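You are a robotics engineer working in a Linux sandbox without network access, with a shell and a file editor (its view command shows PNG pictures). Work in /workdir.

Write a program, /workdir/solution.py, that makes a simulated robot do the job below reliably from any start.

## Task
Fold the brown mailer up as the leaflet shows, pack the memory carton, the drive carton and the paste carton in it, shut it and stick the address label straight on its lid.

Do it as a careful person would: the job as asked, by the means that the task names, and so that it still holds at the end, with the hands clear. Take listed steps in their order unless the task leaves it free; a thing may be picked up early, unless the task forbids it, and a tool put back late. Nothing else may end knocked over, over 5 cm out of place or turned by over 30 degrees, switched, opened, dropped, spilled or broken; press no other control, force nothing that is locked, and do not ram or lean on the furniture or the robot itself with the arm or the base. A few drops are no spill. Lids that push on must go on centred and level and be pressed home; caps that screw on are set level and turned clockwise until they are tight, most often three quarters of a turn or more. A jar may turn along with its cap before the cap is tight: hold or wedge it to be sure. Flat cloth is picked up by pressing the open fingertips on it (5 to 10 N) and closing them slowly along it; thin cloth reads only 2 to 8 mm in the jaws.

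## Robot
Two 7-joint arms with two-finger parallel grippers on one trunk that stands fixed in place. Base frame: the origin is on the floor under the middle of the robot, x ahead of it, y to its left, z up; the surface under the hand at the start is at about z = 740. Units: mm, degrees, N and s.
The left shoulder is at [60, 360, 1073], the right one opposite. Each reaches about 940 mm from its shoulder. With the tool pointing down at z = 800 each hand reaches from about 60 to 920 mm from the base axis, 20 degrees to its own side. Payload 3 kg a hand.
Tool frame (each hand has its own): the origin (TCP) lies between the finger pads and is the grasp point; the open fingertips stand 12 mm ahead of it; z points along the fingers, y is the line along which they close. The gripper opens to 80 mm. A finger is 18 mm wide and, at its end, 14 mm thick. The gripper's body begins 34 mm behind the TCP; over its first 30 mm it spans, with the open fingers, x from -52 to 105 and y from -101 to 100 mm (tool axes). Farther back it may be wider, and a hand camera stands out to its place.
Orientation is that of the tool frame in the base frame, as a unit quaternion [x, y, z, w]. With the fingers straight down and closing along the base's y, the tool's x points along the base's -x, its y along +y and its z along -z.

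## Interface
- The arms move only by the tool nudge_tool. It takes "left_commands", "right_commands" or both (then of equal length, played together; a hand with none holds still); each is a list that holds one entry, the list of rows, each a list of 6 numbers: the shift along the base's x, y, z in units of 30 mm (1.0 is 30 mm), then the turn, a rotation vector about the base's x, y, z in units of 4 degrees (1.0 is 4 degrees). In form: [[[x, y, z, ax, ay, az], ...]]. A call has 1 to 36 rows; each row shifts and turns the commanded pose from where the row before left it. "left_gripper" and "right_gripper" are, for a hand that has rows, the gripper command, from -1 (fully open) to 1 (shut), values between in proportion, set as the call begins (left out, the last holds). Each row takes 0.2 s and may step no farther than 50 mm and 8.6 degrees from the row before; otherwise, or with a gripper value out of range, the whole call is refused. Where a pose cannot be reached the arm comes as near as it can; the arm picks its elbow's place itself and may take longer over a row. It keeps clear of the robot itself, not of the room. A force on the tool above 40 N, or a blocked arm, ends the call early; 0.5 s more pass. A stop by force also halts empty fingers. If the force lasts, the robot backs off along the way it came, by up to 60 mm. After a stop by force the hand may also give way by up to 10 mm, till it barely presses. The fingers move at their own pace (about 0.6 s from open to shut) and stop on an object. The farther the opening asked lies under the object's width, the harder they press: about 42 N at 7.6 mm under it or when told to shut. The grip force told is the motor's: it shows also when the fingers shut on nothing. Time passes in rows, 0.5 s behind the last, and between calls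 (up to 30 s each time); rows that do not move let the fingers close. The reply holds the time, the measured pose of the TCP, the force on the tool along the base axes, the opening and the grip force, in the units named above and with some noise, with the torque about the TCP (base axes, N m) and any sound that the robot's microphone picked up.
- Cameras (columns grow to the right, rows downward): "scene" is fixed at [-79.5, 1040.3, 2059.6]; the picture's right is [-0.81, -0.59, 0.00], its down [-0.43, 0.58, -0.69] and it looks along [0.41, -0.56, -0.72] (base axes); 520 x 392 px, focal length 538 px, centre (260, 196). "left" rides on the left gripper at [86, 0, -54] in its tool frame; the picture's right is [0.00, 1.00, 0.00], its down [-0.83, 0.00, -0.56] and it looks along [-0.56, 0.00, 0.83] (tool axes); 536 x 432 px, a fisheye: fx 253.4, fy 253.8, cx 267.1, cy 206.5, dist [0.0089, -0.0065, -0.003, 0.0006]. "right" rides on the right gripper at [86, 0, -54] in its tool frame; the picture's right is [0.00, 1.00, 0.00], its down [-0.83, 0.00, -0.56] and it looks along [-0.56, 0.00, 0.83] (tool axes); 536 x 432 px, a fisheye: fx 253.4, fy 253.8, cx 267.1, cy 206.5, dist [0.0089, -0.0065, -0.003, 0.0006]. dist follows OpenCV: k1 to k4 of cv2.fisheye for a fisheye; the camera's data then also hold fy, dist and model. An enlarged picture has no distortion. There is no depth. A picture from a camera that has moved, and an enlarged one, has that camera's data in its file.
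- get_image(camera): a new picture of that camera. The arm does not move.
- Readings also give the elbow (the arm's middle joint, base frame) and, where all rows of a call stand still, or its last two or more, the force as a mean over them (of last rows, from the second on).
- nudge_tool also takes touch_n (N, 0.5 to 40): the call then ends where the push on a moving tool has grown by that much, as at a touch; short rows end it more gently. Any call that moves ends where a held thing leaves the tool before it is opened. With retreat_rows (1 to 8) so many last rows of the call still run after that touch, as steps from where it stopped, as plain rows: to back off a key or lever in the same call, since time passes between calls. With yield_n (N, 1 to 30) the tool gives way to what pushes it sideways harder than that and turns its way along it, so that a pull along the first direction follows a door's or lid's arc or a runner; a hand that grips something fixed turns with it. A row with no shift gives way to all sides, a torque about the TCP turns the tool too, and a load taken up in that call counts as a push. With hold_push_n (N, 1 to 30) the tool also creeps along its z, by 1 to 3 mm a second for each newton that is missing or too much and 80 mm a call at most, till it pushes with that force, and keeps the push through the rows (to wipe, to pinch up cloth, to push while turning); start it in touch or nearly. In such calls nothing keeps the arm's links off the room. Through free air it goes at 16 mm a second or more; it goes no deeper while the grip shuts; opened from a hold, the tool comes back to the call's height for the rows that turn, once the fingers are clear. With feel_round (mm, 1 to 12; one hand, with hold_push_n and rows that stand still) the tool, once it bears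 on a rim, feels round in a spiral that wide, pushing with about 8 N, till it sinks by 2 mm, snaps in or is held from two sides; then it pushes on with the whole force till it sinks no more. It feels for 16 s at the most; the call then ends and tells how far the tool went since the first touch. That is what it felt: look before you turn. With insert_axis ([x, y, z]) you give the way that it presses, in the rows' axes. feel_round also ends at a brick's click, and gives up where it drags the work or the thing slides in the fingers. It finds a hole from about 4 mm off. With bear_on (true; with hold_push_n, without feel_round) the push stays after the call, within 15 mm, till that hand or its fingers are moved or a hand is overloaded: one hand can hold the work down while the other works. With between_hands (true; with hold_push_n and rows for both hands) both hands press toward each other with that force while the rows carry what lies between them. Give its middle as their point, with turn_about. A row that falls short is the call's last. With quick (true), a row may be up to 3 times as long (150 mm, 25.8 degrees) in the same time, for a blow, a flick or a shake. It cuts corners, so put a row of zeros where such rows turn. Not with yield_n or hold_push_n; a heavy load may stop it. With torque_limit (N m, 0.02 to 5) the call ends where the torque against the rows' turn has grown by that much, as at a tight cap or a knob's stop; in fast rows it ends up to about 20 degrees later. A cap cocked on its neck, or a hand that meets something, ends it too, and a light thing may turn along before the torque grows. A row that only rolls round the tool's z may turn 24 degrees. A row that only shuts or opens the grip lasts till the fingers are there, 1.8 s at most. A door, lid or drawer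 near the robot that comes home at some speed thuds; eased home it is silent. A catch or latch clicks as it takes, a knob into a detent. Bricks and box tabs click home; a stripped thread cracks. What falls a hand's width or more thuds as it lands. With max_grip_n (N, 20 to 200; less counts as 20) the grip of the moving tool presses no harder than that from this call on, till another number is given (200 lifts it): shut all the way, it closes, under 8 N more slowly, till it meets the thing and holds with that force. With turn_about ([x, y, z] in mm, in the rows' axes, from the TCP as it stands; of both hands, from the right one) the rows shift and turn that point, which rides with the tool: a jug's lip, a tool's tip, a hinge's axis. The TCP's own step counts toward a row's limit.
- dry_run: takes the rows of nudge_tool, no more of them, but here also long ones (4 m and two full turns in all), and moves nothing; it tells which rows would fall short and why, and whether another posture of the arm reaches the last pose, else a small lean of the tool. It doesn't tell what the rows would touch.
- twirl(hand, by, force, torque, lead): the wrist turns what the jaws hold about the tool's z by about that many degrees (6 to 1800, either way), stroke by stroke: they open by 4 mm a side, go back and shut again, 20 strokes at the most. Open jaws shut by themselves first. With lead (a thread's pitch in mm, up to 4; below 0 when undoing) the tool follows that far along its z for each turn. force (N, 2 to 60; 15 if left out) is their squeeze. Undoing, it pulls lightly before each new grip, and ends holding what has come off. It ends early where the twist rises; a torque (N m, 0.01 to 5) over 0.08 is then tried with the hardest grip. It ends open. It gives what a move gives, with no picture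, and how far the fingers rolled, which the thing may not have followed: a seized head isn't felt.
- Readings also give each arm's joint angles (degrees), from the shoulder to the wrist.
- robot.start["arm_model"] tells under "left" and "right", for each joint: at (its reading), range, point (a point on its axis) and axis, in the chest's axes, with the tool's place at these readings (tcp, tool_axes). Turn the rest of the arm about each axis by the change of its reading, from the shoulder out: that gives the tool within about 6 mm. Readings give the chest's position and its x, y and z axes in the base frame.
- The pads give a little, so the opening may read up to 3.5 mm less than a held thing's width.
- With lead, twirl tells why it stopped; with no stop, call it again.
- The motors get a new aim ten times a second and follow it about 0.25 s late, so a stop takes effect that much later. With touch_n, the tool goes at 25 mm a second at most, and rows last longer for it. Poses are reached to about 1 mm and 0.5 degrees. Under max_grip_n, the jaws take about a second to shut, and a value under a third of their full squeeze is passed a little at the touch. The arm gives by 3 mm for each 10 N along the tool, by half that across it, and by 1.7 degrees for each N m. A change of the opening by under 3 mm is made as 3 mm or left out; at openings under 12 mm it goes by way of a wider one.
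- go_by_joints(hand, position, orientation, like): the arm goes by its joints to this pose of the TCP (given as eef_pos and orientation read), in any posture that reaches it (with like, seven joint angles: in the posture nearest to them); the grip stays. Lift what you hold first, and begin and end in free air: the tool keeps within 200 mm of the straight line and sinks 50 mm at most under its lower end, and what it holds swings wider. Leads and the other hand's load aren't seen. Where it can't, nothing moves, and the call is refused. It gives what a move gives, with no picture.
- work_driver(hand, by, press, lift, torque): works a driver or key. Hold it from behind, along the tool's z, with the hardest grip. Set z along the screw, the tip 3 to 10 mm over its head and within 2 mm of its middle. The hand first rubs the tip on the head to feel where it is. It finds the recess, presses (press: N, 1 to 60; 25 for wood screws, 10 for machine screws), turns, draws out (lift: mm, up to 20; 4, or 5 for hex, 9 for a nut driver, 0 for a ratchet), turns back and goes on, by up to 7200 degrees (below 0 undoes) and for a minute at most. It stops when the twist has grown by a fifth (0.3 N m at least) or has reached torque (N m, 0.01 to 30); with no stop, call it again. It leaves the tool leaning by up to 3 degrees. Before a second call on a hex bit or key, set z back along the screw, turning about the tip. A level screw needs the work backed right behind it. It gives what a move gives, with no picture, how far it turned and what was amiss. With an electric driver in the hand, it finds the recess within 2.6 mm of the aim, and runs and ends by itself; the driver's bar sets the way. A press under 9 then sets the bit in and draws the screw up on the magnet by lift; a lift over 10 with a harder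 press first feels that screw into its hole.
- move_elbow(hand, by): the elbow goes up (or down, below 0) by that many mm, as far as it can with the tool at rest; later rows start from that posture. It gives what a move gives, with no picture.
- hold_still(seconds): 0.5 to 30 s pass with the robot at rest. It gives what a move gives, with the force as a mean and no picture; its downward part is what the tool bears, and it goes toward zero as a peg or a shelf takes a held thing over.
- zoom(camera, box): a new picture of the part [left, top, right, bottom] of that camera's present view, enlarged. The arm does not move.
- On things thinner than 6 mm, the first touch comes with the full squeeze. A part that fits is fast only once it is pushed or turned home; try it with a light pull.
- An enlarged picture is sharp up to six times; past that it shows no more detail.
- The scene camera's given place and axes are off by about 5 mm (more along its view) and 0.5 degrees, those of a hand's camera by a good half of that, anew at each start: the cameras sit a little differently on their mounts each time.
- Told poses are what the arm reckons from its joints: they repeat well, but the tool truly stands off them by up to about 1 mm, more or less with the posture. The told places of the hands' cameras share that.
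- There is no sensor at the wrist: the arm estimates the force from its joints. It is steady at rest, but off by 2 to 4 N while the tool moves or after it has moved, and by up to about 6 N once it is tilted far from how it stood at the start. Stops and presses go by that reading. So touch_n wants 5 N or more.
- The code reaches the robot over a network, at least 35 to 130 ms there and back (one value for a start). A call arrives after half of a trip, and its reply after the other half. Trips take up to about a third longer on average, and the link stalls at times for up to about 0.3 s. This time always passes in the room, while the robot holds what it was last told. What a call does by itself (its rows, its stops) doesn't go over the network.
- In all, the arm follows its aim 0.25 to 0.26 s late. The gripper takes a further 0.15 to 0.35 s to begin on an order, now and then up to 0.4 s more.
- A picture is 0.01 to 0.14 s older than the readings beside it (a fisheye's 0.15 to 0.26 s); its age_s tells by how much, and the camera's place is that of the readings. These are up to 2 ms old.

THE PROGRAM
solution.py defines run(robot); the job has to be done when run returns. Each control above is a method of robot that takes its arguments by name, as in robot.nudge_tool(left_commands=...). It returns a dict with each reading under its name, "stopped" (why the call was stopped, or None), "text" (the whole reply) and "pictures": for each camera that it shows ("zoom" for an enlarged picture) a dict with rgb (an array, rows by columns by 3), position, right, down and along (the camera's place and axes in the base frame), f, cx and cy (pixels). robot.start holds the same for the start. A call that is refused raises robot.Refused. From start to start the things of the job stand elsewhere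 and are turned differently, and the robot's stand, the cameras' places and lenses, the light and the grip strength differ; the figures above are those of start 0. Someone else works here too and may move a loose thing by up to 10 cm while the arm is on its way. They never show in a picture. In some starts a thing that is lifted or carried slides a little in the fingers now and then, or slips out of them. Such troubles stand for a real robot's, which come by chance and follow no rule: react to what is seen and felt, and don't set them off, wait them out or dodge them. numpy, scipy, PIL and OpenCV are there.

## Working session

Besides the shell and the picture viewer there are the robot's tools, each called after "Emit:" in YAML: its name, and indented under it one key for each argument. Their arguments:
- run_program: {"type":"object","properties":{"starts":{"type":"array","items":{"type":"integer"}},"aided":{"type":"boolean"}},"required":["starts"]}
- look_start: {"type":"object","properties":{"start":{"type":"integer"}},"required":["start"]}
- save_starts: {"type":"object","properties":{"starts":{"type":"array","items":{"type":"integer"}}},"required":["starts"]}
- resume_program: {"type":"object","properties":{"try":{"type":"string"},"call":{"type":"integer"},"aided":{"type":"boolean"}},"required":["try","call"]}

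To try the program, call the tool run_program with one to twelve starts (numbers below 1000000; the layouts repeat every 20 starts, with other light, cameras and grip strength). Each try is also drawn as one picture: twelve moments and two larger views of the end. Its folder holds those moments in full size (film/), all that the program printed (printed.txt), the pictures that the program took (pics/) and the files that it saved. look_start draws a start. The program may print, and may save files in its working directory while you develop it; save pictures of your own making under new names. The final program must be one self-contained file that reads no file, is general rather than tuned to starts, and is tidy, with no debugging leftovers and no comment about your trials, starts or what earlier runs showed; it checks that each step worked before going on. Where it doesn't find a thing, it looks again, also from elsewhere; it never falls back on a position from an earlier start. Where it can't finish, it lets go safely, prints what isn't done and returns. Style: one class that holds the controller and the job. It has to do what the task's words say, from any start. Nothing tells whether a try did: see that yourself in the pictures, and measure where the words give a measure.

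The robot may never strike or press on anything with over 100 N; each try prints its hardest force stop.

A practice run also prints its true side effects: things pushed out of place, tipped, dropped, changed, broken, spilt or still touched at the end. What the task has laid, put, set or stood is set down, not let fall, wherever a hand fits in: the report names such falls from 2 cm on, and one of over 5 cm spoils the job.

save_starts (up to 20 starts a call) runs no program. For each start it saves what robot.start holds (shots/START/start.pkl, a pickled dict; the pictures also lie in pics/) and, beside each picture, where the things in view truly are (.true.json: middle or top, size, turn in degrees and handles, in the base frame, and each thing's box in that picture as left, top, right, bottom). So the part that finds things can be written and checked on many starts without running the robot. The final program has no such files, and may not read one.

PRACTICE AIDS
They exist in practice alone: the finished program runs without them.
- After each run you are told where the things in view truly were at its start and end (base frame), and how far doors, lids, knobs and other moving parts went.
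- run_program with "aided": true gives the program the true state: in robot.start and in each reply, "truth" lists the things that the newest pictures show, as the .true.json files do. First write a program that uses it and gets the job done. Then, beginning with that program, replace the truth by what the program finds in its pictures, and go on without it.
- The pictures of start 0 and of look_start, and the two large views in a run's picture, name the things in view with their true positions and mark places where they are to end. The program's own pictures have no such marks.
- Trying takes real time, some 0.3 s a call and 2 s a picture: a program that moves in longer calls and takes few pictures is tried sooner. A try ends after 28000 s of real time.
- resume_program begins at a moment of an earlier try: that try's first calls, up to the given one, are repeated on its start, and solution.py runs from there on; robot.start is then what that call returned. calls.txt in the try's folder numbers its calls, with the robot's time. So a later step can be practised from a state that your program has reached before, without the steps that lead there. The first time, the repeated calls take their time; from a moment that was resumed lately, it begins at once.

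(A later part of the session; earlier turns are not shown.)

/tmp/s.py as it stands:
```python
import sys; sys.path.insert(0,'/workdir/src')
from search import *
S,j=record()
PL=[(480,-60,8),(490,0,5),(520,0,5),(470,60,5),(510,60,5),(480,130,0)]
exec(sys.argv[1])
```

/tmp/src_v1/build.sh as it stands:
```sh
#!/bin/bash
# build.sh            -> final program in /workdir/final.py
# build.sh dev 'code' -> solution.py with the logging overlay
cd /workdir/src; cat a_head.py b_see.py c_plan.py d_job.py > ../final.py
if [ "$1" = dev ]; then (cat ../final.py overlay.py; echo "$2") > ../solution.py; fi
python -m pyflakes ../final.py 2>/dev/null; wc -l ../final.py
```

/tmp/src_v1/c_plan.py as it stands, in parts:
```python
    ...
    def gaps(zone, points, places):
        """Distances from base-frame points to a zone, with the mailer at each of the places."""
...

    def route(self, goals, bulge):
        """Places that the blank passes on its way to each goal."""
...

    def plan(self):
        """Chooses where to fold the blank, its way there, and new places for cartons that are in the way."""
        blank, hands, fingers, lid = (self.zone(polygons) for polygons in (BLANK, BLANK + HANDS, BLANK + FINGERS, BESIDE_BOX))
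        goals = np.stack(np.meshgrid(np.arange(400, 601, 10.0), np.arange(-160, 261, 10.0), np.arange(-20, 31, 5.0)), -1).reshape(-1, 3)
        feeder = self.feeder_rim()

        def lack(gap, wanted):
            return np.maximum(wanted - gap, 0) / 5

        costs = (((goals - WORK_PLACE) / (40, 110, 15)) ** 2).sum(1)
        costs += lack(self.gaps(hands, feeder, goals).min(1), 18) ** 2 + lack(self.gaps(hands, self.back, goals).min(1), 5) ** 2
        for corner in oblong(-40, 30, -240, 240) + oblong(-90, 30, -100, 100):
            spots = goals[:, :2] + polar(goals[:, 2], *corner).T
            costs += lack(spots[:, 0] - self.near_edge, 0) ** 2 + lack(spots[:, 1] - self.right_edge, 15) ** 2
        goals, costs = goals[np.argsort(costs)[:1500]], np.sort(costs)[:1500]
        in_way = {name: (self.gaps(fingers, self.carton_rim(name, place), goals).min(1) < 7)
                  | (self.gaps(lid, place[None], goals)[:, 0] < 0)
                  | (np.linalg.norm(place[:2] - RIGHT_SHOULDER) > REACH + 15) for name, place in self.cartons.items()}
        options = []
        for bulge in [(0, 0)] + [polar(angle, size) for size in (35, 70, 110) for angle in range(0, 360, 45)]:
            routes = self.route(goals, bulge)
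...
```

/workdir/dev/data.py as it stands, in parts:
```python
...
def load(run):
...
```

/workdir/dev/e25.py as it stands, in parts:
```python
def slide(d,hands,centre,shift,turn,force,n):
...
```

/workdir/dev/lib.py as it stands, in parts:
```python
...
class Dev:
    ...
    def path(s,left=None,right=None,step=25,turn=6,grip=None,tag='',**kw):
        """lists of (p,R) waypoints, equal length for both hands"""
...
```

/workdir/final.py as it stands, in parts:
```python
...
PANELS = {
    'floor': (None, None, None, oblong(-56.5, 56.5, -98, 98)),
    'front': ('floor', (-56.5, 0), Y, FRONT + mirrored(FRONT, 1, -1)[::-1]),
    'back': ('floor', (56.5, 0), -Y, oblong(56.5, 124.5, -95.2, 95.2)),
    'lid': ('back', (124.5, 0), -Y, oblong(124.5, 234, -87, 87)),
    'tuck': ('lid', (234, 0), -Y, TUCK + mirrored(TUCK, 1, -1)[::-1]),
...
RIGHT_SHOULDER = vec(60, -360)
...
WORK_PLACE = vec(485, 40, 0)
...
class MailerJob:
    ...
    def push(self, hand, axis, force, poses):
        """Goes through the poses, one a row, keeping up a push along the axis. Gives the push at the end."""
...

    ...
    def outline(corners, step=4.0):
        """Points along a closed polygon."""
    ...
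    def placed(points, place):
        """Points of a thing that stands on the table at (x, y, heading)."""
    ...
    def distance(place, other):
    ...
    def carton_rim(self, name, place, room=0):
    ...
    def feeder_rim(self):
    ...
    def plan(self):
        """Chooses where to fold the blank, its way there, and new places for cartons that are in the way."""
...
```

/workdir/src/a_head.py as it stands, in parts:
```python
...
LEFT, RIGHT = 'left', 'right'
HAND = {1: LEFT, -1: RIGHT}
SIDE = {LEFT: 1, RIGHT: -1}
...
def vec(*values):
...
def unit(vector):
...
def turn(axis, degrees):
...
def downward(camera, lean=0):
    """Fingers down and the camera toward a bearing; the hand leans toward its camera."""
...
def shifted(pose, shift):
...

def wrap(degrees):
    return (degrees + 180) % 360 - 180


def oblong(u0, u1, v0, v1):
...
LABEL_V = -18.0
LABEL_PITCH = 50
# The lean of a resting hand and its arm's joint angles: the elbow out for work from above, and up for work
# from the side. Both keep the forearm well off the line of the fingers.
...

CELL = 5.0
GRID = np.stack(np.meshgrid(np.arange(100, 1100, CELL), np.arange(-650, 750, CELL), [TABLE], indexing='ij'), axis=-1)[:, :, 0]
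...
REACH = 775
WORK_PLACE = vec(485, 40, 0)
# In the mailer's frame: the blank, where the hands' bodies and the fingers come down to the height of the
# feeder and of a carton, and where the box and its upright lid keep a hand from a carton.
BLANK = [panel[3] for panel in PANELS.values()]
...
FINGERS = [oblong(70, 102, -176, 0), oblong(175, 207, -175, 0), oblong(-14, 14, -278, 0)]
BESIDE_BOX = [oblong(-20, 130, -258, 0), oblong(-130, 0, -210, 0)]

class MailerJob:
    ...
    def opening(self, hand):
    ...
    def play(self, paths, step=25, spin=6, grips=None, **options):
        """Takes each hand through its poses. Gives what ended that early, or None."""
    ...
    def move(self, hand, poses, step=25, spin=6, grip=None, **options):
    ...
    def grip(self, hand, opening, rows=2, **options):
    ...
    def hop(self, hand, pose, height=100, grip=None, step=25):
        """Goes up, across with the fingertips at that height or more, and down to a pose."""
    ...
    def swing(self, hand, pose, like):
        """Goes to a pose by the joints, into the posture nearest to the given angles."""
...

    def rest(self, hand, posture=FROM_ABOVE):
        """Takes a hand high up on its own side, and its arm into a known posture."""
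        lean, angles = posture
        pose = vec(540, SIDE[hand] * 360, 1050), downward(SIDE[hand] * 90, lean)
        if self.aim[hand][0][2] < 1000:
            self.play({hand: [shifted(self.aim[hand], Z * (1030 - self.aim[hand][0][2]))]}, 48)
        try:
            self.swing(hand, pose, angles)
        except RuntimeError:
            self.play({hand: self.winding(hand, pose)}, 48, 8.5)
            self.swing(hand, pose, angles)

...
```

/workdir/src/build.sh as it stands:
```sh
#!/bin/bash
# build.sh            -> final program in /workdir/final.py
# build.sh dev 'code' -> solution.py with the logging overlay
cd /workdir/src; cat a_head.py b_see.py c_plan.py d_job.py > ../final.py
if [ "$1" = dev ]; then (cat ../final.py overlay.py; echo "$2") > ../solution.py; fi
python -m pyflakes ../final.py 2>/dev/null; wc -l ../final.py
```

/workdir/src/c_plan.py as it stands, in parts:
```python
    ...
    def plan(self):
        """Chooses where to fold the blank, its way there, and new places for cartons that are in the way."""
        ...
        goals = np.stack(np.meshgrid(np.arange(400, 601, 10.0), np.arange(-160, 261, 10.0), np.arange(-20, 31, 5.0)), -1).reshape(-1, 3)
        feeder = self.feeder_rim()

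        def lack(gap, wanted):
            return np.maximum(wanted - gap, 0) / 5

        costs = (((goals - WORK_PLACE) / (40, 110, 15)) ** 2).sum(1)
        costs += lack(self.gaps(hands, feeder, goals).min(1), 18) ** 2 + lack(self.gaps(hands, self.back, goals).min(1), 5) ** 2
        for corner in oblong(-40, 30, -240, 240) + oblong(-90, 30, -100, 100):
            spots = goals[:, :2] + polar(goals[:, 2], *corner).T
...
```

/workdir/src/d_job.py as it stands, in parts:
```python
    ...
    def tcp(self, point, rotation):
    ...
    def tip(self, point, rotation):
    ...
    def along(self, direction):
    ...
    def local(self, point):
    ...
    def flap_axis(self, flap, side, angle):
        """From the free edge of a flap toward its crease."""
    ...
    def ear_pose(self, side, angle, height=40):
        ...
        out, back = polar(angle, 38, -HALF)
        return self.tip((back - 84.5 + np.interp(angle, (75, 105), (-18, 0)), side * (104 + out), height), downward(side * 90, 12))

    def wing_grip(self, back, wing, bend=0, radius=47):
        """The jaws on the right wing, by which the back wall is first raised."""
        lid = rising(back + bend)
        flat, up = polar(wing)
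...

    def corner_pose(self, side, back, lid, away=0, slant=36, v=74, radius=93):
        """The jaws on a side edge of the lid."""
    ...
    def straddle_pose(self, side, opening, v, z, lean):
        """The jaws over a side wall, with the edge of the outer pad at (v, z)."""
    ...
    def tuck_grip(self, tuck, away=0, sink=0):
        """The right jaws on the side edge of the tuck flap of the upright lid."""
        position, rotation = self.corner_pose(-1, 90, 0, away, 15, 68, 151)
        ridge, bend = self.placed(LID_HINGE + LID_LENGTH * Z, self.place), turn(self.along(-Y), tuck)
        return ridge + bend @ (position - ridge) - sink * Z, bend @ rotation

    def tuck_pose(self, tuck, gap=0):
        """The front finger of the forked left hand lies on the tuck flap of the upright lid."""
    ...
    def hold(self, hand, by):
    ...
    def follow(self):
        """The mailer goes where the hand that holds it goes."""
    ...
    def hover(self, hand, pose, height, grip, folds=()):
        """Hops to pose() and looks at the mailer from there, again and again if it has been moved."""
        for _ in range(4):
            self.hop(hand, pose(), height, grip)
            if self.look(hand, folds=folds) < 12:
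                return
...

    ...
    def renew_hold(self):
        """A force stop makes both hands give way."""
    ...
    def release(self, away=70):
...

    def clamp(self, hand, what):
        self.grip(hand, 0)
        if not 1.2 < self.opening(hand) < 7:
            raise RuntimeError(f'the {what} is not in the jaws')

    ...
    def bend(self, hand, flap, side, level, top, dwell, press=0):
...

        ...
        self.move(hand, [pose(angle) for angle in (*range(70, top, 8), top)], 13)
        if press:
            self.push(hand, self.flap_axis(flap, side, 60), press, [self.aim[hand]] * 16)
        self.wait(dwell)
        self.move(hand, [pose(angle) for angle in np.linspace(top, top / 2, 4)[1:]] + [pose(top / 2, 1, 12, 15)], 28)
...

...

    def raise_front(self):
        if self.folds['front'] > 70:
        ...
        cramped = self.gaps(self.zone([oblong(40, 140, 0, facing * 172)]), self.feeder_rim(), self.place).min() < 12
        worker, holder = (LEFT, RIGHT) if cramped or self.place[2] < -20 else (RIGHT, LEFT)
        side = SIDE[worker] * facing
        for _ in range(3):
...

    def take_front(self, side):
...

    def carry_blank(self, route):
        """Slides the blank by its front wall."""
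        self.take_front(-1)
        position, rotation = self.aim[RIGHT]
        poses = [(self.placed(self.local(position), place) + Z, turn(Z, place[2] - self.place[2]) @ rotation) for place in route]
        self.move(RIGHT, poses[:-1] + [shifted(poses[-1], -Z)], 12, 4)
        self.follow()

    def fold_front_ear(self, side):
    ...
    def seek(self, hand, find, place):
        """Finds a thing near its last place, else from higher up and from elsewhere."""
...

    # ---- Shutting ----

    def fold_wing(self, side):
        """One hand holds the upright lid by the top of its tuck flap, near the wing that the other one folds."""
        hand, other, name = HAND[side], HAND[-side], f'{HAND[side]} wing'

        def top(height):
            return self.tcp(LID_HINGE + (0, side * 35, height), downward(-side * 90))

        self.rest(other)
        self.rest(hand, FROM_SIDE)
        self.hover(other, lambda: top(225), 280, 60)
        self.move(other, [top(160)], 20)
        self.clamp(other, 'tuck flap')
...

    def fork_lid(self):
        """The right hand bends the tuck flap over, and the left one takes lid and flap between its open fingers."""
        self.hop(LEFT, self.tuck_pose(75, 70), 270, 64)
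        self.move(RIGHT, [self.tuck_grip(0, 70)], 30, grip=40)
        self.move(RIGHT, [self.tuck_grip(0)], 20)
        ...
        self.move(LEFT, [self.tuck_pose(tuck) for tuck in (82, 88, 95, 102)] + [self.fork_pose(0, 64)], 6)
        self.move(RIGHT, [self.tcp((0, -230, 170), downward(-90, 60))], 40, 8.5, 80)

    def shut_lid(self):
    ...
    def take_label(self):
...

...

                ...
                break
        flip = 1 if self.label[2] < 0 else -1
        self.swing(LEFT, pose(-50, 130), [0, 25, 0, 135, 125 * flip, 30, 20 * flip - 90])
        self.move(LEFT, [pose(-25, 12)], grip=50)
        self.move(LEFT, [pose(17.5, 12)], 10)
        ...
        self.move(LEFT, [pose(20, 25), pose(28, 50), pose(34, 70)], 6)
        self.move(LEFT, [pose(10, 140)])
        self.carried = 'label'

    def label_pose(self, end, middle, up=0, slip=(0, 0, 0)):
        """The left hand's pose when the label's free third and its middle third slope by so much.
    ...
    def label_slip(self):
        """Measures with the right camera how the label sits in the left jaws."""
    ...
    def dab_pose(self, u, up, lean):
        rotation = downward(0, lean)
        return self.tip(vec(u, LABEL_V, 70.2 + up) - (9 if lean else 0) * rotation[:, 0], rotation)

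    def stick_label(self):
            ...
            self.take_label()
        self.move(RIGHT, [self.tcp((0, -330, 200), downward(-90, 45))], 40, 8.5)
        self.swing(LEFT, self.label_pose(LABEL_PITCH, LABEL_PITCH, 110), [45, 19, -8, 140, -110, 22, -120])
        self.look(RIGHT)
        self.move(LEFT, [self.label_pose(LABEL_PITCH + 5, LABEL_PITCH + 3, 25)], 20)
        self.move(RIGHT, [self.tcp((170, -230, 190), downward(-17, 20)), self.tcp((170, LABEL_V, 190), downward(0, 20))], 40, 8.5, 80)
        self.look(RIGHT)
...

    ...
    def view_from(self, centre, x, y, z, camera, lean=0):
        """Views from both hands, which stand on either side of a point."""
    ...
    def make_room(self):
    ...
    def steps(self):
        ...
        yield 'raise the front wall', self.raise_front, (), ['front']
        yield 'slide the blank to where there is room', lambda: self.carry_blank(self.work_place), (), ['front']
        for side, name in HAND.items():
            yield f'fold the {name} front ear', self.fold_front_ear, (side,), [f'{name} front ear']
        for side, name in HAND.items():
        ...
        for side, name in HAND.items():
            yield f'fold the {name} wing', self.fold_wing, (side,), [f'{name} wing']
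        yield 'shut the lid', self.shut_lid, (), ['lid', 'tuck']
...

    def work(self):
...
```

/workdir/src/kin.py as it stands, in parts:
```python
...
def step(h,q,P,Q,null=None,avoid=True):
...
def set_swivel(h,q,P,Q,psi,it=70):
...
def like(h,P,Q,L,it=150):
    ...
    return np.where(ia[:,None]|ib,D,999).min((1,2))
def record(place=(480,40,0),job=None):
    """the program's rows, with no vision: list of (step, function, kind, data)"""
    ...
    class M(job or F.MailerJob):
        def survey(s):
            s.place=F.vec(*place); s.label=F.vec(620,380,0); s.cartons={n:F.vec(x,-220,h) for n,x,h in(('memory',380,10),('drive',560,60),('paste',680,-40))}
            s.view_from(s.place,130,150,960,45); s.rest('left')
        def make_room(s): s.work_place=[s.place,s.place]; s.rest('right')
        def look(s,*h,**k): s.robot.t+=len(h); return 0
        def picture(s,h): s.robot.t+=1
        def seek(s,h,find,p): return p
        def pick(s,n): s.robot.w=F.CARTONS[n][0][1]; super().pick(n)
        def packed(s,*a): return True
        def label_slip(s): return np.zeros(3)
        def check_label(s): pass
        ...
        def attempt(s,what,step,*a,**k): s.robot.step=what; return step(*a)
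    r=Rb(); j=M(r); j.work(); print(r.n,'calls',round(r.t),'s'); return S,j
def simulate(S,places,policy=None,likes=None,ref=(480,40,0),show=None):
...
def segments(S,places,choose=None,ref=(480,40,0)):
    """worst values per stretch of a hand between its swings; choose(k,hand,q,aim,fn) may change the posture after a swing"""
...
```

```bash
cd /workdir && python - <<'E'
p='src/a_head.py'; s=open(p).read()
a=s.index("# The lean of a resting hand"); b=s.index("CELL = 5.0")
s=s[:a]+'''# Postures of a resting arm: the camera's bearing and the lean of the left hand, and the joint angles. With the
# elbow out for work from above and up for work from the side, the arms keep clear of each other and of their stops.
FROM_ABOVE = 90, 0, [-85, 74, 110, 127, -65, 95, -44]
FROM_SIDE = 90, 50, [20, -2, -36, 129, 48, 77, -128]
CAMERA_UP = -90, -50, [20, -2, -36, 129, 48, 77, 52]
HIGH_ELBOW = 90, 0, [-11, -10, 11, 133, 2, 57, -92]
FROM_BEHIND = 30, 20, [-11, -10, 11, 133, 2, 57, -92]

'''+s[b:]
s=s.replace("WORK_PLACE = vec(485, 40, 0)\n","WORK_PLACE = vec(485, 40, 0)\nBOX_PLACE = vec(505, 10, 5)\n")
s=s.replace("BESIDE_BOX = [","SHUTTING = [oblong(-100, 115, -245, 245), oblong(-60, 225, -150, 100)]\nBESIDE_BOX = [")
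s=s.replace('''        lean, angles = posture
        pose = vec(540, SIDE[hand] * 360, 1050), downward(SIDE[hand] * 90, lean)
''','''        camera, lean, angles = posture
        pose = vec(540, SIDE[hand] * 360, 1050), downward(SIDE[hand] * camera, lean)
''')
s=s.replace('''    def rest(self, hand, posture=FROM_ABOVE):''','''    def chain(self, hand, angles):
        """For rows of joint angles: the tool's position and rotation, and each joint's axis and a point on it."""
        model = self.robot.start['arm_model'][hand]
        rotation, shift, axes, points = np.tile(np.eye(3), (len(angles), 1, 1)), vec(*self.reading['chest position']), [], []
        for axis, point, change in zip(model['axis'], model['point'], (angles - model['at']).T):
            axes.append(rotation @ axis)
            points.append(rotation @ point + shift)
            rotation = rotation @ turn(unit(vec(*axis)), change[:, None])
            shift = points[-1] - rotation @ point
        return rotation @ model['tcp'] + shift, rotation @ np.transpose(model['tool_axes']), np.stack(axes, 1), np.stack(points, 1)

    def posture_for(self, hand, poses):
        """Joint angles at the first pose from which the arm follows the others far from its stops, with its elbow high."""
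        low, high = np.transpose(self.robot.start['arm_model'][hand]['range'])
        angles, first, merit = np.random.default_rng(0).uniform(low + 15, high - 15, (300, 7)), None, 25
        for pose in poses:
            before = angles
            for _ in range(70 if first is None else 8):
                position, rotation, axes, points = self.chain(hand, angles)
                error = np.hstack([(pose[0] - position) / 300, Rotation.from_matrix(pose[1] @ rotation.transpose(0, 2, 1)).as_rotvec()])
                off = np.linalg.norm(error, axis=1, keepdims=True)
                slopes = np.concatenate([np.cross(axes, position[:, None] - points) / 300, axes], axis=2)
                change = slopes @ np.linalg.solve(slopes.transpose(0, 2, 1) @ slopes + 1e-3 * np.eye(6), error[..., None])
                angles = np.clip(angles + np.degrees(change[..., 0]) / np.maximum(off / 0.3, 1), low, high)
            if first is None:
                first = before = angles
            merit = np.min([np.broadcast_to(merit, len(angles)), np.minimum(angles - low, high - angles).min(1), 25 - 3000 * off[:, 0],
                            50 - abs(angles - before).max(1), (points[:, 3, 2] - 1000) / 5, (SIDE[hand] * points[:, 3, 1] - 30) / 4], axis=0)
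        return first[np.argmax(merit - 0.01 * abs(first - self.reading[hand + '_joint angles']).sum(1))].tolist()

    def rest(self, hand, posture=FROM_ABOVE):''')
open(p,'w').write(s)

p='src/c_plan.py'; s=open(p).read()
s=s.replace('''        feeder = self.feeder_rim()

        def lack(gap, wanted):
            return np.maximum(wanted - gap, 0) / 5

''','''        feeder = self.feeder_rim()
''')
s+='''
    def box_place(self):
        """Where the packed box suits both arms and leaves them room."""
        goals = np.stack(np.meshgrid(np.arange(420, 561, 10.0), np.arange(-120, 201, 10.0), (0, 5, 10)), -1).reshape(-1, 3)
        zone = self.zone(SHUTTING)
        costs = (((goals - BOX_PLACE) / (20, 50, 6)) ** 2).sum(1)
        costs += lack(self.gaps(zone, self.feeder_rim(), goals).min(1), 15) ** 2 + lack(self.gaps(zone, self.back, goals).min(1), 0) ** 2 / 4
        costs += lack(goals[:, 0] - self.near_edge, 60) ** 2 + lack(goals[:, 1] - self.right_edge, 130) ** 2
        return goals[costs.argmin()]
'''
open(p,'w').write(s)
p='src/a_head.py'; s=open(p).read()
s=s.replace('''def wrap(degrees):''','''def lack(gap, wanted):
    return np.maximum(wanted - gap, 0) / 5


def wrap(degrees):''')
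open(p,'w').write(s)

p='src/d_job.py'; s=open(p).read()
s=s.replace('''    def carry_blank(self, route):
        """Slides the blank by its front wall."""
        self.take_front(-1)
        position, rotation = self.aim[RIGHT]
        poses = [(self.placed(self.local(position), place) + Z, turn(Z, place[2] - self.place[2]) @ rotation) for place in route]
        self.move(RIGHT, poses[:-1] + [shifted(poses[-1], -Z)], 12, 4)
        self.follow()
''','''    def slide(self, route):
        """The right hand slides the mailer that it holds through the places."""
        position, rotation = self.aim[RIGHT]
        poses = [(self.placed(self.local(position), place) + Z, turn(Z, place[2] - self.place[2]) @ rotation) for place in route]
        self.move(RIGHT, poses[:-1] + [shifted(poses[-1], -Z)], 12, 4)
        self.follow()

    def carry_blank(self):
        self.take_front(-1)
        self.slide(self.work_place)
''')
s=s.replace("lambda: self.carry_blank(self.work_place)","self.carry_blank")
s=s.replace('''    # ---- Shutting ----
''','''    # ---- Shutting ----

    def carry_box(self):
        """Slides the packed box by its right wall."""
        goal = self.box_place()
        if self.distance(self.place, goal) > 25:
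            self.hover(RIGHT, lambda: shifted(self.straddle_pose(-1, 36, 112.6, 110, 0), self.along(-20 * X)), 110, 36)
            self.move(RIGHT, [self.straddle_pose(-1, 36, 112.6, z, 0) for z in (90, 50)], 20)
            self.clamp(RIGHT, 'side wall', 14)
            self.hold(RIGHT, 'wall')
            self.slide(self.route(goal, (0, 0)))
            self.release()
''')
s=s.replace('''    def clamp(self, hand, what):
        self.grip(hand, 0)
        if not 1.2 < self.opening(hand) < 7:''','''    def clamp(self, hand, what, thickest=7):
        self.grip(hand, 0)
        if not 1.2 < self.opening(hand) < thickest:''')
s=s.replace('''        for side, name in HAND.items():
            yield f'fold the {name} wing\'''','''        yield 'slide the box within reach of both arms', self.carry_box, (), ()
        for side, name in HAND.items():
            yield f'fold the {name} wing\'''')
s=s.replace("        self.rest(other)\n","        self.rest(other, HIGH_ELBOW)\n")
s=s.replace('''        position, rotation = self.corner_pose(-1, 90, 0, away, 15, 68, 151)
''','''        position, rotation = self.corner_pose(-1, 90, 0, away, 15, 68, 151)
        rotation = rotation @ turn(Z, 180)
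''')
s=s.replace('''        self.hop(LEFT, self.tuck_pose(75, 70), 270, 64)
''','''        self.rest(RIGHT, CAMERA_UP)
        self.hop(LEFT, self.tuck_pose(75, 70), 270, 64)
''')
s=s.replace('''        self.move(RIGHT, [self.tcp((0, -230, 170), downward(-90, 60))], 40, 8.5, 80)
''','''        self.shift(RIGHT, self.along(-110 * Y), 45)
        self.rest(RIGHT, FROM_SIDE)
        self.move(RIGHT, [self.tcp((0, -230, 170), downward(-90, 60))], 40, 8.5, 80)
''')
s=s.replace('''        for _ in range(4):
            before = self.label
''','''        self.rest(LEFT, HIGH_ELBOW)
        for _ in range(4):
            before = self.label
''')
s=s.replace('''        flip = 1 if self.label[2] < 0 else -1
        self.swing(LEFT, pose(-50, 130), [0, 25, 0, 135, 125 * flip, 30, 20 * flip - 90])
''','''        path = [pose(*point) for point in ((-30, 130), (-28, 70), (-25, 12), (17.5, 12), (34, 70), (20, 140))]
        self.swing(LEFT, path[0], self.posture_for(LEFT, path))
''').replace("self.move(LEFT, [pose(10, 140)])","self.move(LEFT, path[-1:])")
s=s.replace("rotation = downward(0, lean)\n        return self.tip(vec(u, LABEL_V, 70.2","rotation = downward(-20 if lean else 0, lean)\n        return self.tip(vec(u, LABEL_V, 70.2")
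s=s.replace('''        self.move(RIGHT, [self.tcp((0, -330, 200), downward(-90, 45))], 40, 8.5)
        self.swing(LEFT, self.label_pose(LABEL_PITCH, LABEL_PITCH, 110), [45, 19, -8, 140, -110, 22, -120])
        self.look(RIGHT)
''','''        self.rest(RIGHT, FROM_BEHIND)
        self.swing(LEFT, self.label_pose(LABEL_PITCH, LABEL_PITCH, 110), [24, -3, 18, 142, -70, 26, -168])
        self.move(RIGHT, [self.tcp((100, -260, 220), downward(-45, 20))], 45, 8.5, 80)
        self.look(RIGHT)
''')
s=s.replace("self.move(RIGHT, [self.tcp((170, -230, 190), downward(-17, 20)), self.tcp((170, LABEL_V, 190), downward(0, 20))], 40, 8.5, 80)","self.move(RIGHT, [self.tcp((165, -200, 190), downward(-30, 20)), self.tcp((165, -60, 190), downward(-15, 20))], 40, 8.5)")
open(p,'w').write(s)
p='src/kin.py'; s=open(p).read()
s=s.replace("        def label_slip(s)","        def box_place(s): return s.place+(0,0,1e-3)\n        def distance(s,a,b): return 30 if 0<abs(a[2]-b[2])<.01 else super().distance(a,b)\n        def label_slip(s)")
open(p,'w').write(s)
E
src/build.sh; python /tmp/s.py "swings(S)" | tail -16
```

```text
1532 ../final.py
150 fold the left wall rest/swing left 193
187 fold the right wall rest/swing left 31
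197 fold the right wall rest/swing right 193
237 pack the memory carton rest/swing right 60
256 pack the drive carton rest/swing right 59
276 pack the paste carton rest/swing right 97
301 fold the left wing rest/swing right 20
303 fold the left wing rest/swing left 32
315 fold the right wing rest/swing left 93
316 fold the right wing rest/swing right 33
328 shut the lid rest/swing right 51
343 shut the lid rest/swing right 9
357 stick the label on rest/swing left 11
359 stick the label on take_label/swing left 30
366 stick the label on rest/swing right 82
367 stick the label on stick_label/swing left 51
```

```bash
cd /workdir && python - <<'E'
p='src/a_head.py'; s=open(p).read()
s=s.replace('''        if self.aim[hand][0][2] < 1000:
            self.play({hand: [shifted(self.aim[hand], Z * (1030 - self.aim[hand][0][2]))]}, 48)
''','''        above = shifted(self.aim[hand], Z * max(1020 - self.aim[hand][0][2], 0))
        self.play({hand: [above, ((above[0] + 2 * pose[0]) / 3, above[1])]}, 48)
''')
open(p,'w').write(s)
E
src/build.sh; python /tmp/s.py "
ks=[k for k,s in enumerate(S) if s[2]=='swing' and k>295]
PL=[(490,-60,5),(510,-60,10),(490,10,5),(520,10,5),(490,60,5),(520,60,0)]
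for k in ks:
    if 'rest' in S[k][1]: search(S,k,PL,top=3)
" | cut -c1-150
```

```text
1532 ../final.py
The mailer is folded, packed, shut and labelled.
404 calls 762 s
301 fold the left wing right 17 postures
  [28, -11, -27, 133, -6, 57, -85] c0 mg 47 55 48 54 49 49 j 444444 rate 5 5 6 6 7 8 e0 elbow z1305 y196
  [8, -10, -7, 133, -2, 57, -89] c0 mg 47 55 48 54 49 49 j 444444 rate 5 5 6 6 7 8 e0 elbow z1304 y224
  [-83, 78, 111, 127, -68, 99, -42] c0 mg 20 22 22 23 24 24 j 222222 rate 7 6 7 7 8 8 e0 elbow z1160 y330
303 fold the left wing left 21 postures
  [-27, -2, 11, 129, 49, 78, -129] c0 mg 30 28 29 35 31 42 j 444444 rate 8 9 8 8 8 7 e0 elbow z1290 y336
  [-7, -2, -10, 129, 48, 78, -128] c0 mg 30 28 29 35 31 43 j 444444 rate 8 9 8 7 8 7 e0 elbow z1294 y295
  [-52, -2, 35, 129, 50, 78, -129] c0 mg 30 27 29 35 31 42 j 444444 rate 12 12 10 9 9 8 e0 elbow z1271 y321
315 fold the right wing left 17 postures
  [-11, -10, 11, 133, 2, 57, -92] c0 mg 36 35 32 38 30 36 j 444444 rate 10 9 8 11 9 11 e0 elbow z1167 y235
  [8, -10, -7, 133, -2, 57, -89] c0 mg 36 35 32 38 30 35 j 444444 rate 10 10 8 11 8 11 e0 elbow z1178 y207
  [28, -11, -27, 133, -6, 57, -85] c0 mg 36 35 32 38 30 34 j 444444 rate 10 10 8 11 9 11 e0 elbow z1181 y178
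317 fold the right wing right 21 postures
  [-27, -2, 10, 129, 49, 78, -129] c0 mg 42 50 41 47 42 41 j 444444 rate 7 7 7 7 7 7 e0 elbow z1265 y347
  [-7, -2, -10, 129, 48, 78, -128] c0 mg 42 50 42 47 42 41 j 444444 rate 7 7 7 6 7 7 e0 elbow z1271 y302
  [27, -2, -43, 129, 48, 77, -128] c0 mg 42 51 42 48 42 41 j 444444 rate 7 7 7 7 7 8 e0 elbow z1257 y236
329 shut the lid right 23 postures
  [-5, -2, -12, 129, 48, 77, 52] c0 mg 30 39 29 35 28 27 j 444444 rate 6 6 7 6 7 7 e0 elbow z1327 y304
  [-24, -2, 7, 129, 49, 78, 51] c0 mg 30 38 30 35 28 27 j 444444 rate 6 6 7 6 7 7 e0 elbow z1327 y336
  [10, -2, -26, 129, 48, 77, 52] c0 mg 30 39 29 35 28 27 j 444444 rate 7 6 7 7 7 7 e0 elbow z1323 y282
344 shut the lid right 21 postures
  [-7, -2, -10, 129, 48, 78, -128] c0 mg 38 49 36 42 36 35 j 444444 rate 7 7 5 6 5 6 e0 elbow z1339 y346
  [-27, -2, 10, 129, 49, 78, -129] c0 mg 38 48 36 41 36 35 j 444444 rate 6 7 5 5 5 6 e0 elbow z1339 y348
  [-101, 70, 97, 132, -22, 62, -75] c0 mg 19 18 21 20 22 22 j 222222 rate 7 8 6 6 6 6 e0 elbow z1108 y647
358 stick the label on left 17 postures
  [-83, 78, 111, 127, -68, 99, -42] c0 mg 25 25 22 23 20 22 j 222222 rate 8 8 8 8 8 8 e0 elbow z1156 y605
  [8, -10, -7, 133, -2, 57, -89] c0 mg 39 38 38 43 38 49 j 444444 rate 8 8 8 8 8 8 e0 elbow z1343 y340
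  [28, -11, -27, 133, -6, 57, -85] c0 mg 39 38 38 43 38 49 j 444444 rate 7 7 7 7 7 7 e0 elbow z1337 y314
367 stick the label on right 21 postures
  [37, 0, -41, 119, 9, 79, -157] c0 mg 35 33 44 39 41 38 j 474222 rate 9 10 9 9 9 9 e0 elbow z1155 y155
  [14, 0, -18, 119, 9, 79, -157] c0 mg 35 38 43 41 42 39 j 444222 rate 8 9 8 9 9 9 e0 elbow z1158 y194
  [-6, 0, 2, 119, 9, 79, -157] c0 mg 35 38 43 39 40 37 j 444222 rate 8 8 8 9 9 9 e0 elbow z1154 y228
```

```bash
cd /workdir && sed -i '/^FROM_BEHIND/d' src/a_head.py && sed -i 's/FROM_BEHIND/HIGH_ELBOW/' src/d_job.py && src/build.sh && cat > /tmp/w.py <<'E'
import sys; sys.path.insert(0,'/workdir/src')
from kin import *
S,j=record()
k0=[k for k,s in enumerate(S) if 'left wing' in s[0]][0]
def rep(S,places,names):
    out=segments(S,places); names=np.array(names)
    for (h,seg,st),o in out.items():
        if seg is None: continue
        t=''
        for tag,v,b in (('e',o['err'],o['err']>2.5),('r',o['rate'],o['rate']>30),('g',o['gap'],o['gap']<15),('l',-o['lim'],o['lim']>-6)):
            if b.any(): t+=f" {tag}["+' '.join(f'{n}:{x:.0f}' for n,x in zip(names[b],v[b]))+']'+(f"(j{int(o['which'][b][0])} {o['where'][b][0][-18:]})" if tag in 'l' else '')
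        if t: print(h[0],seg[0],st[-18:].ljust(18),t)
W={0:(470,20,0),1:(420,90,10),3:(420,10,10),5:(440,30,20),7:(510,140,5),8:(450,-60,20),9:(430,70,5),12:(420,100,0),15:(440,50,15),17:(440,-20,10),18:(410,150,-10),19:(490,70,5)}
rep(S[:k0],list(W.values()),list(W))
PL=[(490,-60,5),(510,-60,10),(490,10,5),(520,10,5),(490,60,5),(520,60,0),(490,130,5)]
rep(S[k0:],PL,list('abcdefg'))
E
python /tmp/w.py
```

```text
1531 ../final.py
The mailer is folded, packed, shut and labelled.
404 calls 762 s
l 2 the left front ear  e[1:34 12:12] l[1:0 9:1 12:0 15:4 18:0](j4 hover/hop)
l 150 fold the left wall  e[8:14] r[8:35] l[1:1 3:5 5:1 8:0 15:3](j4 fold_wall)
l 187 old the right wall  l[5:6](j4 hover/hop)
r 197 old the right wall  e[18:23] l[18:0](j7 d_wall/crease_wall)
l 187  the memory carton  l[5:2 8:6](j4 pack)
r 237  the memory carton  l[18:0](j7 pack/pick)
l 187 k the drive carton  l[5:2](j4 pack)
l 187 k the paste carton  l[5:2](j4 pack)
r 276 k the paste carton  l[18:5](j7 pack)
r 276 reach of both arms  l[18:4](j7 hover/hop)
r 17 old the right wing  r[b:32]
r 29 shut the lid        r[b:32]
l 60 stick the label on  l[c:5 e:6](j5 k_label/take_label)
```

```bash
cd /workdir && python - <<'E'
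p='src/d_job.py'; s=open(p).read()
s=s.replace("side * (104 + out), height), downward(side * 90, 12))","side * (104 + out), height),\n                        downward(side * 90, np.interp(angle, (-30, 75), (-6, 12))))")
open(p,'w').write(s)
E
src/build.sh; cat > /tmp/e.py <<'E'
import sys; sys.path.insert(0,'/workdir/src')
from kin import *
S,j=record()
def errs(h,stepname,place):
    place=np.array([place],float); ref=(480,40,0); Rz=Rot.from_euler('z',place[:,2:]-ref[2],degrees=True).as_matrix()
    tf=lambda p,R:(Rz@(p-(ref[0],ref[1],0))+np.c_[place[:,:2],[0]],Rz@R); q=None; print('--',h,stepname,place[0])
    for st,fn,kind,data,_,_ in S:
        if kind=='swing' and data[0]==h:
            aim=(data[1][None],data[2][None]) if fn.endswith('rest/swing') else tf(*data[1:3]); q=like(h,*aim,data[3],60)
        elif kind=='rows' and h in data and q is not None:
            w=(0,)
            for p in data[h]:
                for _ in range(4): q,e=step(h,q,*tf(*p))
                if e[0]>w[0]: w=(e[0],p[0]-(480,40,740),q[0].copy())
            if w[0]>2.5 and stepname in st: print('  ',fn[-24:],round(w[0]),np.round(w[1]),np.round(w[2]).astype(int))
exec(sys.argv[1])
E
python /tmp/e.py "
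errs('left','left front ear',(420,90,10))
errs('left','left wall',(450,-60,20))
errs('left','left wall',(420,90,10))
errs('right','right wall',(410,150,-10))
"
```

```text
1532 ../final.py
The mailer is folded, packed, shut and labelled.
404 calls 762 s
-- left left front ear [420.  90.  10.]
-- left left wall [450. -60.  20.]
   hover/hop 3 [ 55. 313. 292.] [-91  72 120 151 -56  88   2]
   fold_wall/crease_wall 111 [ -6. 214. 110.] [ -61   28   74  157 -108   12  119]
   fold_wall/crease_wall 44 [ -6. 209.  96.] [ -67   53   75  158 -112   34  119]
   fold_wall 12 [ -6. 211. 148.] [ -79   58   84  163 -109   33  119]
   fold_wall 10 [-6. 93. 76.] [ -58   96   71  146 -132   57  119]
   fold_wall 11 [-6. 86. 77.] [ -54   94   73  145 -127   61  119]
-- left left wall [420.  90.  10.]
-- right right wall [410. 150. -10.]
   fold_wall/crease_wall 69 [  -6. -214.  110.] [ -34   26   60  149 -101    8  119]
   fold_wall/crease_wall 52 [  -6. -209.   96.] [ -43   42   68  149 -106   23  119]
   fold_wall 6 [  -6. -110.   72.] [ -48   98   68  140 -137   46  119]
   fold_wall 4 [ -6. -86.  77.] [ -37   91   75  136 -123   57  119]
```

```bash
cd /workdir && cat > /tmp/w2.py <<'E'
import sys; sys.path.insert(0,'/workdir/src')
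from kin import *
S,j=record()
for name,PL in (('left wall',[(450,-60,20),(440,30,20),(420,90,10),(440,-20,10),(450,-150,0),(450,-120,10)]),('right wall',[(410,150,-10),(420,100,0),(510,140,5),(410,150,0),(420,200,0),(420,170,5)])):
    ks=[k for k,s in enumerate(S) if name in s[0]]; k0=[k for k,s in enumerate(S) if s[2]=='swing' and 'back wall' in s[0]][0]
    SW=[85,70,55,40,25,10]; hand=name.split()[0]
    def choose(k,h,q,aim,fn,L):
        return set_swivel(h,q,*aim,np.repeat(SW,len(PL)),40) if h==hand and L[4]<0 else q
    out=segments([s for s in S[k0:ks[-1]+1]],PL*len(SW),choose)
    print(name,PL)
    for (h,seg,st),o in out.items():
        if name in st and h==hand and seg and seg[1]=='above':
            for i,sw in enumerate(SW):
                print(sw,' | '.join(f"e{o['err'][n]:.0f} r{o['rate'][n]:.0f} g{o['gap'][n]:.0f} j{o['which'][n]:.0f}:{-o['lim'][n]:.0f}".ljust(20) for n in range(i*len(PL),(i+1)*len(PL))))
E
python /tmp/w2.py
```

```text
The mailer is folded, packed, shut and labelled.
404 calls 762 s
left wall [(450, -60, 20), (440, 30, 20), (420, 90, 10), (440, -20, 10), (450, -150, 0), (450, -120, 10)]
85 e208 r32 g76 j6:0    | e1 r14 g76 j4:1      | e1 r12 g76 j4:1      | e1 r11 g76 j4:10     | e1 r10 g76 j7:14     | e1 r10 g76 j7:3     
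70 e210 r29 g76 j4:0    | e1 r15 g76 j4:1      | e1 r12 g76 j4:1      | e1 r13 g76 j4:10     | e1 r16 g76 j7:14     | e2 r17 g76 j7:0     
55 e91 r35 g51 j6:0     | e242 r65 g-9 j6:0    | e18 r30 g76 j4:0     | e153 r33 g76 j6:0    | e1 r11 g76 j6:10     | e142 r38 g53 j6:0   
40 e91 r35 g51 j6:0     | e242 r40 g-9 j6:0    | e152 r55 g-1 j6:0    | e129 r23 g52 j6:0    | e1 r17 g76 j3:16     | e1 r26 g76 j3:12    
25 e91 r35 g51 j6:0     | e242 r40 g-9 j6:0    | e152 r38 g-1 j6:0    | e129 r20 g52 j6:0    | e1 r15 g76 j3:14     | e1 r26 g76 j3:9     
10 e91 r35 g51 j6:0     | e242 r40 g-9 j6:0    | e152 r38 g-1 j6:0    | e129 r20 g52 j6:0    | e1 r15 g76 j3:11     | e1 r26 g76 j3:9     
right wall [(410, 150, -10), (420, 100, 0), (510, 140, 5), (410, 150, 0), (420, 200, 0), (420, 170, 5)]
85 e7 r15 g76 j7:0      | e1 r11 g76 j2:13     | e1 r10 g76 j2:13     | e1 r11 g76 j7:10     | e1 r10 g76 j7:8      | e1 r10 g76 j2:14    
70 e71 r34 g76 j7:0     | e1 r12 g76 j7:13     | e1 r10 g76 j2:24     | e1 r11 g76 j7:6      | e1 r13 g76 j7:3      | e1 r17 g76 j7:15    
55 e1 r38 g76 j4:13     | e1 r28 g76 j4:15     | e1 r10 g76 j6:27     | e175 r31 g52 j6:0    | e1 r12 g76 j6:5      | e1 r11 g76 j6:12    
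40 e1 r38 g76 j3:7      | e177 r21 g52 j6:0    | e1 r11 g76 j6:26     | e1 r19 g76 j3:14     | e1 r17 g76 j3:16     | e1 r20 g76 j3:16    
25 e1 r38 g76 j3:6      | e177 r21 g52 j6:0    | e1 r8 g76 j3:28      | e1 r19 g76 j3:8      | e1 r17 g76 j3:11     | e1 r14 g76 j3:13    
10 e1 r38 g76 j3:6      | e177 r21 g52 j6:0    | e1 r12 g76 j3:12     | e1 r19 g76 j3:8      | e1 r17 g76 j3:10     | e1 r14 g76 j3:10    
```

```bash
cd /workdir && python - <<'E'
p='src/c_plan.py'; s=open(p).read()
s=s.replace('''        costs = (((goals - WORK_PLACE) / (40, 110, 15)) ** 2).sum(1)
''','''        costs = (((goals - WORK_PLACE) / (40, 110, 15)) ** 2).sum(1)
        twisted, near = abs(goals[:, 2] - 0.11 * goals[:, 1]), goals[:, 0] - 1.5 * goals[:, 2]
        costs += 12 * lack(20, twisted) ** 2 + lack(near, 410) ** 2
''')
open(p,'w').write(s)
p='src/d_job.py'; s=open(p).read()
s=s.replace('''        if press:
            self.push(hand, self.flap_axis(flap, side, 60), press, [self.aim[hand]] * 16)
''','''        for _ in range(3 if press else 0):
            self.push(hand, self.flap_axis(flap, side, 60), press, [self.aim[hand]] * 16)
            if not self.reading['stopped']:
                break
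            self.renew_hold()
''')
s=s.replace('''        worker, holder = (LEFT, RIGHT) if cramped or self.place[2] < -20 else (RIGHT, LEFT)
''','''        near = np.linalg.norm(self.placed(-125 * X, self.place)[:2] - RIGHT_SHOULDER) < 340
        worker, holder = (LEFT, RIGHT) if cramped or near or self.place[2] < -20 else (RIGHT, LEFT)
''')
open(p,'w').write(s)
p='src/kin.py'; s=open(p).read()
s=s.replace("def record(place=(480,40,0),job=None):","def record(place=(480,40,0),job=None,world=None):")
s=s.replace("            s.view_from(s.place,130,150,960,45); s.rest('left')\n        def make_room(s): s.work_place=[s.place,s.place]; s.rest('right')",
"            s.__dict__.update(world or {}); s.view_from(s.place,130,150,960,45); s.rest('left')\n        def make_room(s):\n            if world: return super().make_room()\n            s.work_place=[s.place,s.place]; s.rest('right')")
s=s.replace("def seek(s,h,find,p): return p","def seek(s,h,find,p): return np.array(p)")
s=s.replace("def box_place(s): return s.place+(0,0,1e-3)","def box_place(s): return super().box_place() if world else s.place+(0,0,1e-3)")
s=s.replace("j.work(); print(r.n,'calls',round(r.t),'s'); return S,j","j.work(); world or print(r.n,'calls',round(r.t),'s'); return S,j")
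open(p,'w').write(s)
E
src/build.sh; cat > src/all.py <<'E'
import sys; sys.path.insert(0,'/workdir/src')
from kin import *
import io, contextlib
W=pickle.load(open('/workdir/src/worlds.pkl','rb'))
for s in map(int,sys.argv[1:]):
    b=io.StringIO()
    with contextlib.redirect_stdout(b): S,j=record(world=dict(W[s]))
    t=f"{s} {np.round(W[s]['place'])}->{None if j.work_place is None else np.round(j.work_place[-1])}->{np.round(j.place)} parks {sum('aside' in x[0] and x[1].endswith('set_down') for x in S)//4} "+('' if 'folded, packed' in b.getvalue() else b.getvalue()[:60])
    for (h,seg,st),o in segments(S,[(480,40,0)]).items():
        if seg is None: continue
        u=''.join(f' {tag}{v[0]:.0f}' for tag,v,b in (('e',o['err'],o['err']>2.5),('r',o['rate'],o['rate']>33),('g',o['gap'],o['gap']<15)) if b[0])
        if u: t+=f"\n     {h[0]} {st[-20:]}{u} j{int(o['which'][0])}:{-o['lim'][0]:.0f} {o['where'][0][-18:]}"
    print(t,flush=True)
E
(python src/all.py 0 1 2 3 4 5 6 7 8 9 > /tmp/a1.txt 2>&1 & python src/all.py 10 11 12 13 14 15 16 17 18 19 > /tmp/a2.txt 2>&1; wait); cat /tmp/a1.txt /tmp/a2.txt
```

```text
1538 ../final.py
0 [460. 103.   4.]->[470.  20.   0.]->[500.  10.   5.] parks 2 
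1 [388. 141.  -3.]->[450.  70.  -5.]->[500.  10.   5.] parks 1 
2 [508.  29. -12.]->[470.  10.  -5.]->[500.  10.   5.] parks 0 
3 [384.  80. -30.]->[420.  10.  10.]->[490.  10.   5.] parks 2 
4 [517. 129.  -4.]->[480.  40.  -0.]->[500.  10.   5.] parks 1 
5 [457.   1.  23.]->[440.  30.  20.]->[500.  10.   5.] parks 0 
     l fold the left wall e66 j7:0 fold_wall
6 [476. -10.  22.]->[460.  50.   0.]->[500.  10.   5.] parks 0 
7 [536. 128.   3.]->[510. 140.   5.]->[500.  10.   5.] parks 1 
8 [ 343. -109.   -1.]->[ 420. -100.    5.]->[500. -60.   5.] parks 2 
     r  where there is room e18 j4:0 hover/hop
9 [430. 127.  28.]->[430.  50.   5.]->[500.  10.   5.] parks 3 
10 [411.  53.  18.]->[430.  30.  10.]->[500.   0.   5.] parks 0 
11 [428.  93.  10.]->[490.  40.   0.]->[500.  10.   5.] parks 0 
12 [427. 105.   1.]->[420. 100.   0.]->[500.  10.   5.] parks 0 
13 [568. -67. 130.]->None->[568. -67. 130.] parks 0 Gave up: there is no room to fold the mailer. Not done: make
14 [451.  35.   8.]->[470.  -0.   5.]->[500. -20.   5.] parks 1 
15 [480.  71.  -2.]->[440.  50.  15.]->[500.   0.   5.] parks 0 
16 [463.  51.  11.]->[490.  50.   5.]->[500.  10.   5.] parks 0 
17 [495. -38.  12.]->[440. -20.  10.]->[500. -10.   5.] parks 0 
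18 [388. 241.   2.]->[400. 110.  -5.]->[470.  20.   0.] parks 3 
19 [566.  58. -14.]->[490.  70.   5.]->[500.  10.   5.] parks 0 
```

```bash
cd /workdir && python - <<'E'
p='src/c_plan.py'; s=open(p).read()
s=s.replace("costs += 12 * lack(20, twisted) ** 2","costs += 12 * lack(13, twisted) ** 2")
open(p,'w').write(s)
p='src/d_job.py'; s=open(p).read()
s=s.replace('''        """The right hand slides the mailer that it holds through the places."""
        position, rotation = self.aim[RIGHT]
''','''        """The hand that holds the mailer slides it through the places."""
        position, rotation = self.aim[self.holder]
''').replace("self.move(RIGHT, poses[:-1] + [shifted(poses[-1], -Z)], 12, 4)","self.move(self.holder, poses[:-1] + [shifted(poses[-1], -Z)], 12, 4)")
s=s.replace('''        self.take_front(-1)
        self.slide(''','''        self.take_front(1 if self.front_is_near() else -1)
        self.slide(''')
s=s.replace('''        near = np.linalg.norm(self.placed(-125 * X, self.place)[:2] - RIGHT_SHOULDER) < 340
        worker, holder = (LEFT, RIGHT) if cramped or near or''','''        worker, holder = (LEFT, RIGHT) if cramped or self.front_is_near() or''')
s=s.replace('''    def raise_front(self):''','''    def front_is_near(self):
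        """Whether the front wall lies too near the right shoulder for that arm."""
        return np.linalg.norm(self.placed(-125 * X, self.place)[:2] - RIGHT_SHOULDER) < 340

    def raise_front(self):''')
open(p,'w').write(s)
E
src/build.sh; cat > /tmp/draw.py <<'E'
import sys; sys.path[:0]=['/workdir','/workdir/dev']
import final as F, numpy as np, pickle, cv2
W=pickle.load(open('/workdir/src/worlds.pkl','rb'))
def draw(j,route=None,parks={}):
    im=np.full((760,1100,3),255,np.uint8); P=lambda p:np.round(np.c_[550-p[:,1],1000-p[:,0]]).astype(np.int32)
    def blank(pl,c,t=1):
        for r in j.rims.values(): cv2.polylines(im,[P(j.placed(r,pl))],True,c,t)
    if route is not None:
        for pl in route[:-1]: blank(pl,(225,225,225))
        blank(route[-1],(0,160,0),2)
    blank(j.place,(40,90,160),2); cv2.polylines(im,[P(j.feeder_rim())],True,(0,0,0),2); cv2.polylines(im,[P(j.back)],False,(200,0,200),2)
    cv2.line(im,(0,int(1000-j.near_edge)),(1100,int(1000-j.near_edge)),(0,0,255)); cv2.line(im,(int(550-j.right_edge),0),(int(550-j.right_edge),760),(0,0,255))
    for n,p in j.cartons.items(): cv2.polylines(im,[P(j.carton_rim(n,p))],True,(255,0,0),2)
    for n,p in parks.items(): cv2.polylines(im,[P(j.carton_rim(n,p))],True,(0,160,0),2)
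    cv2.circle(im,(910,940),F.REACH,(0,200,200)); return im
def job(s):
    j=F.MailerJob.__new__(F.MailerJob); j.__dict__.update(W[s]); j.rims={n:j.outline([(*c,0) for c in p[3]]) for n,p in F.PANELS.items()}; return j
if __name__=='__main__':
    j=job(int(sys.argv[1]))
    try: r,p,c=j.plan(); print(r[-1],c,p)
    except RuntimeError as e: r,p=None,{}
    cv2.imwrite('/tmp/plan.png',cv2.resize(draw(j,r,p),None,fx=.7,fy=.7,interpolation=cv2.INTER_AREA))
E
python /tmp/draw.py 13; python - <<'E'
from PIL import Image
a=Image.open('/tmp/plan.png'); b=Image.open('/workdir/shots/13/pics/000_scene.png'); M=Image.new('RGB',(a.width+b.width,a.height)); M.paste(a,(0,0)); M.paste(b,(a.width,0)); M.save('/tmp/plan.png')
E
```

```text
1541 ../final.py
```

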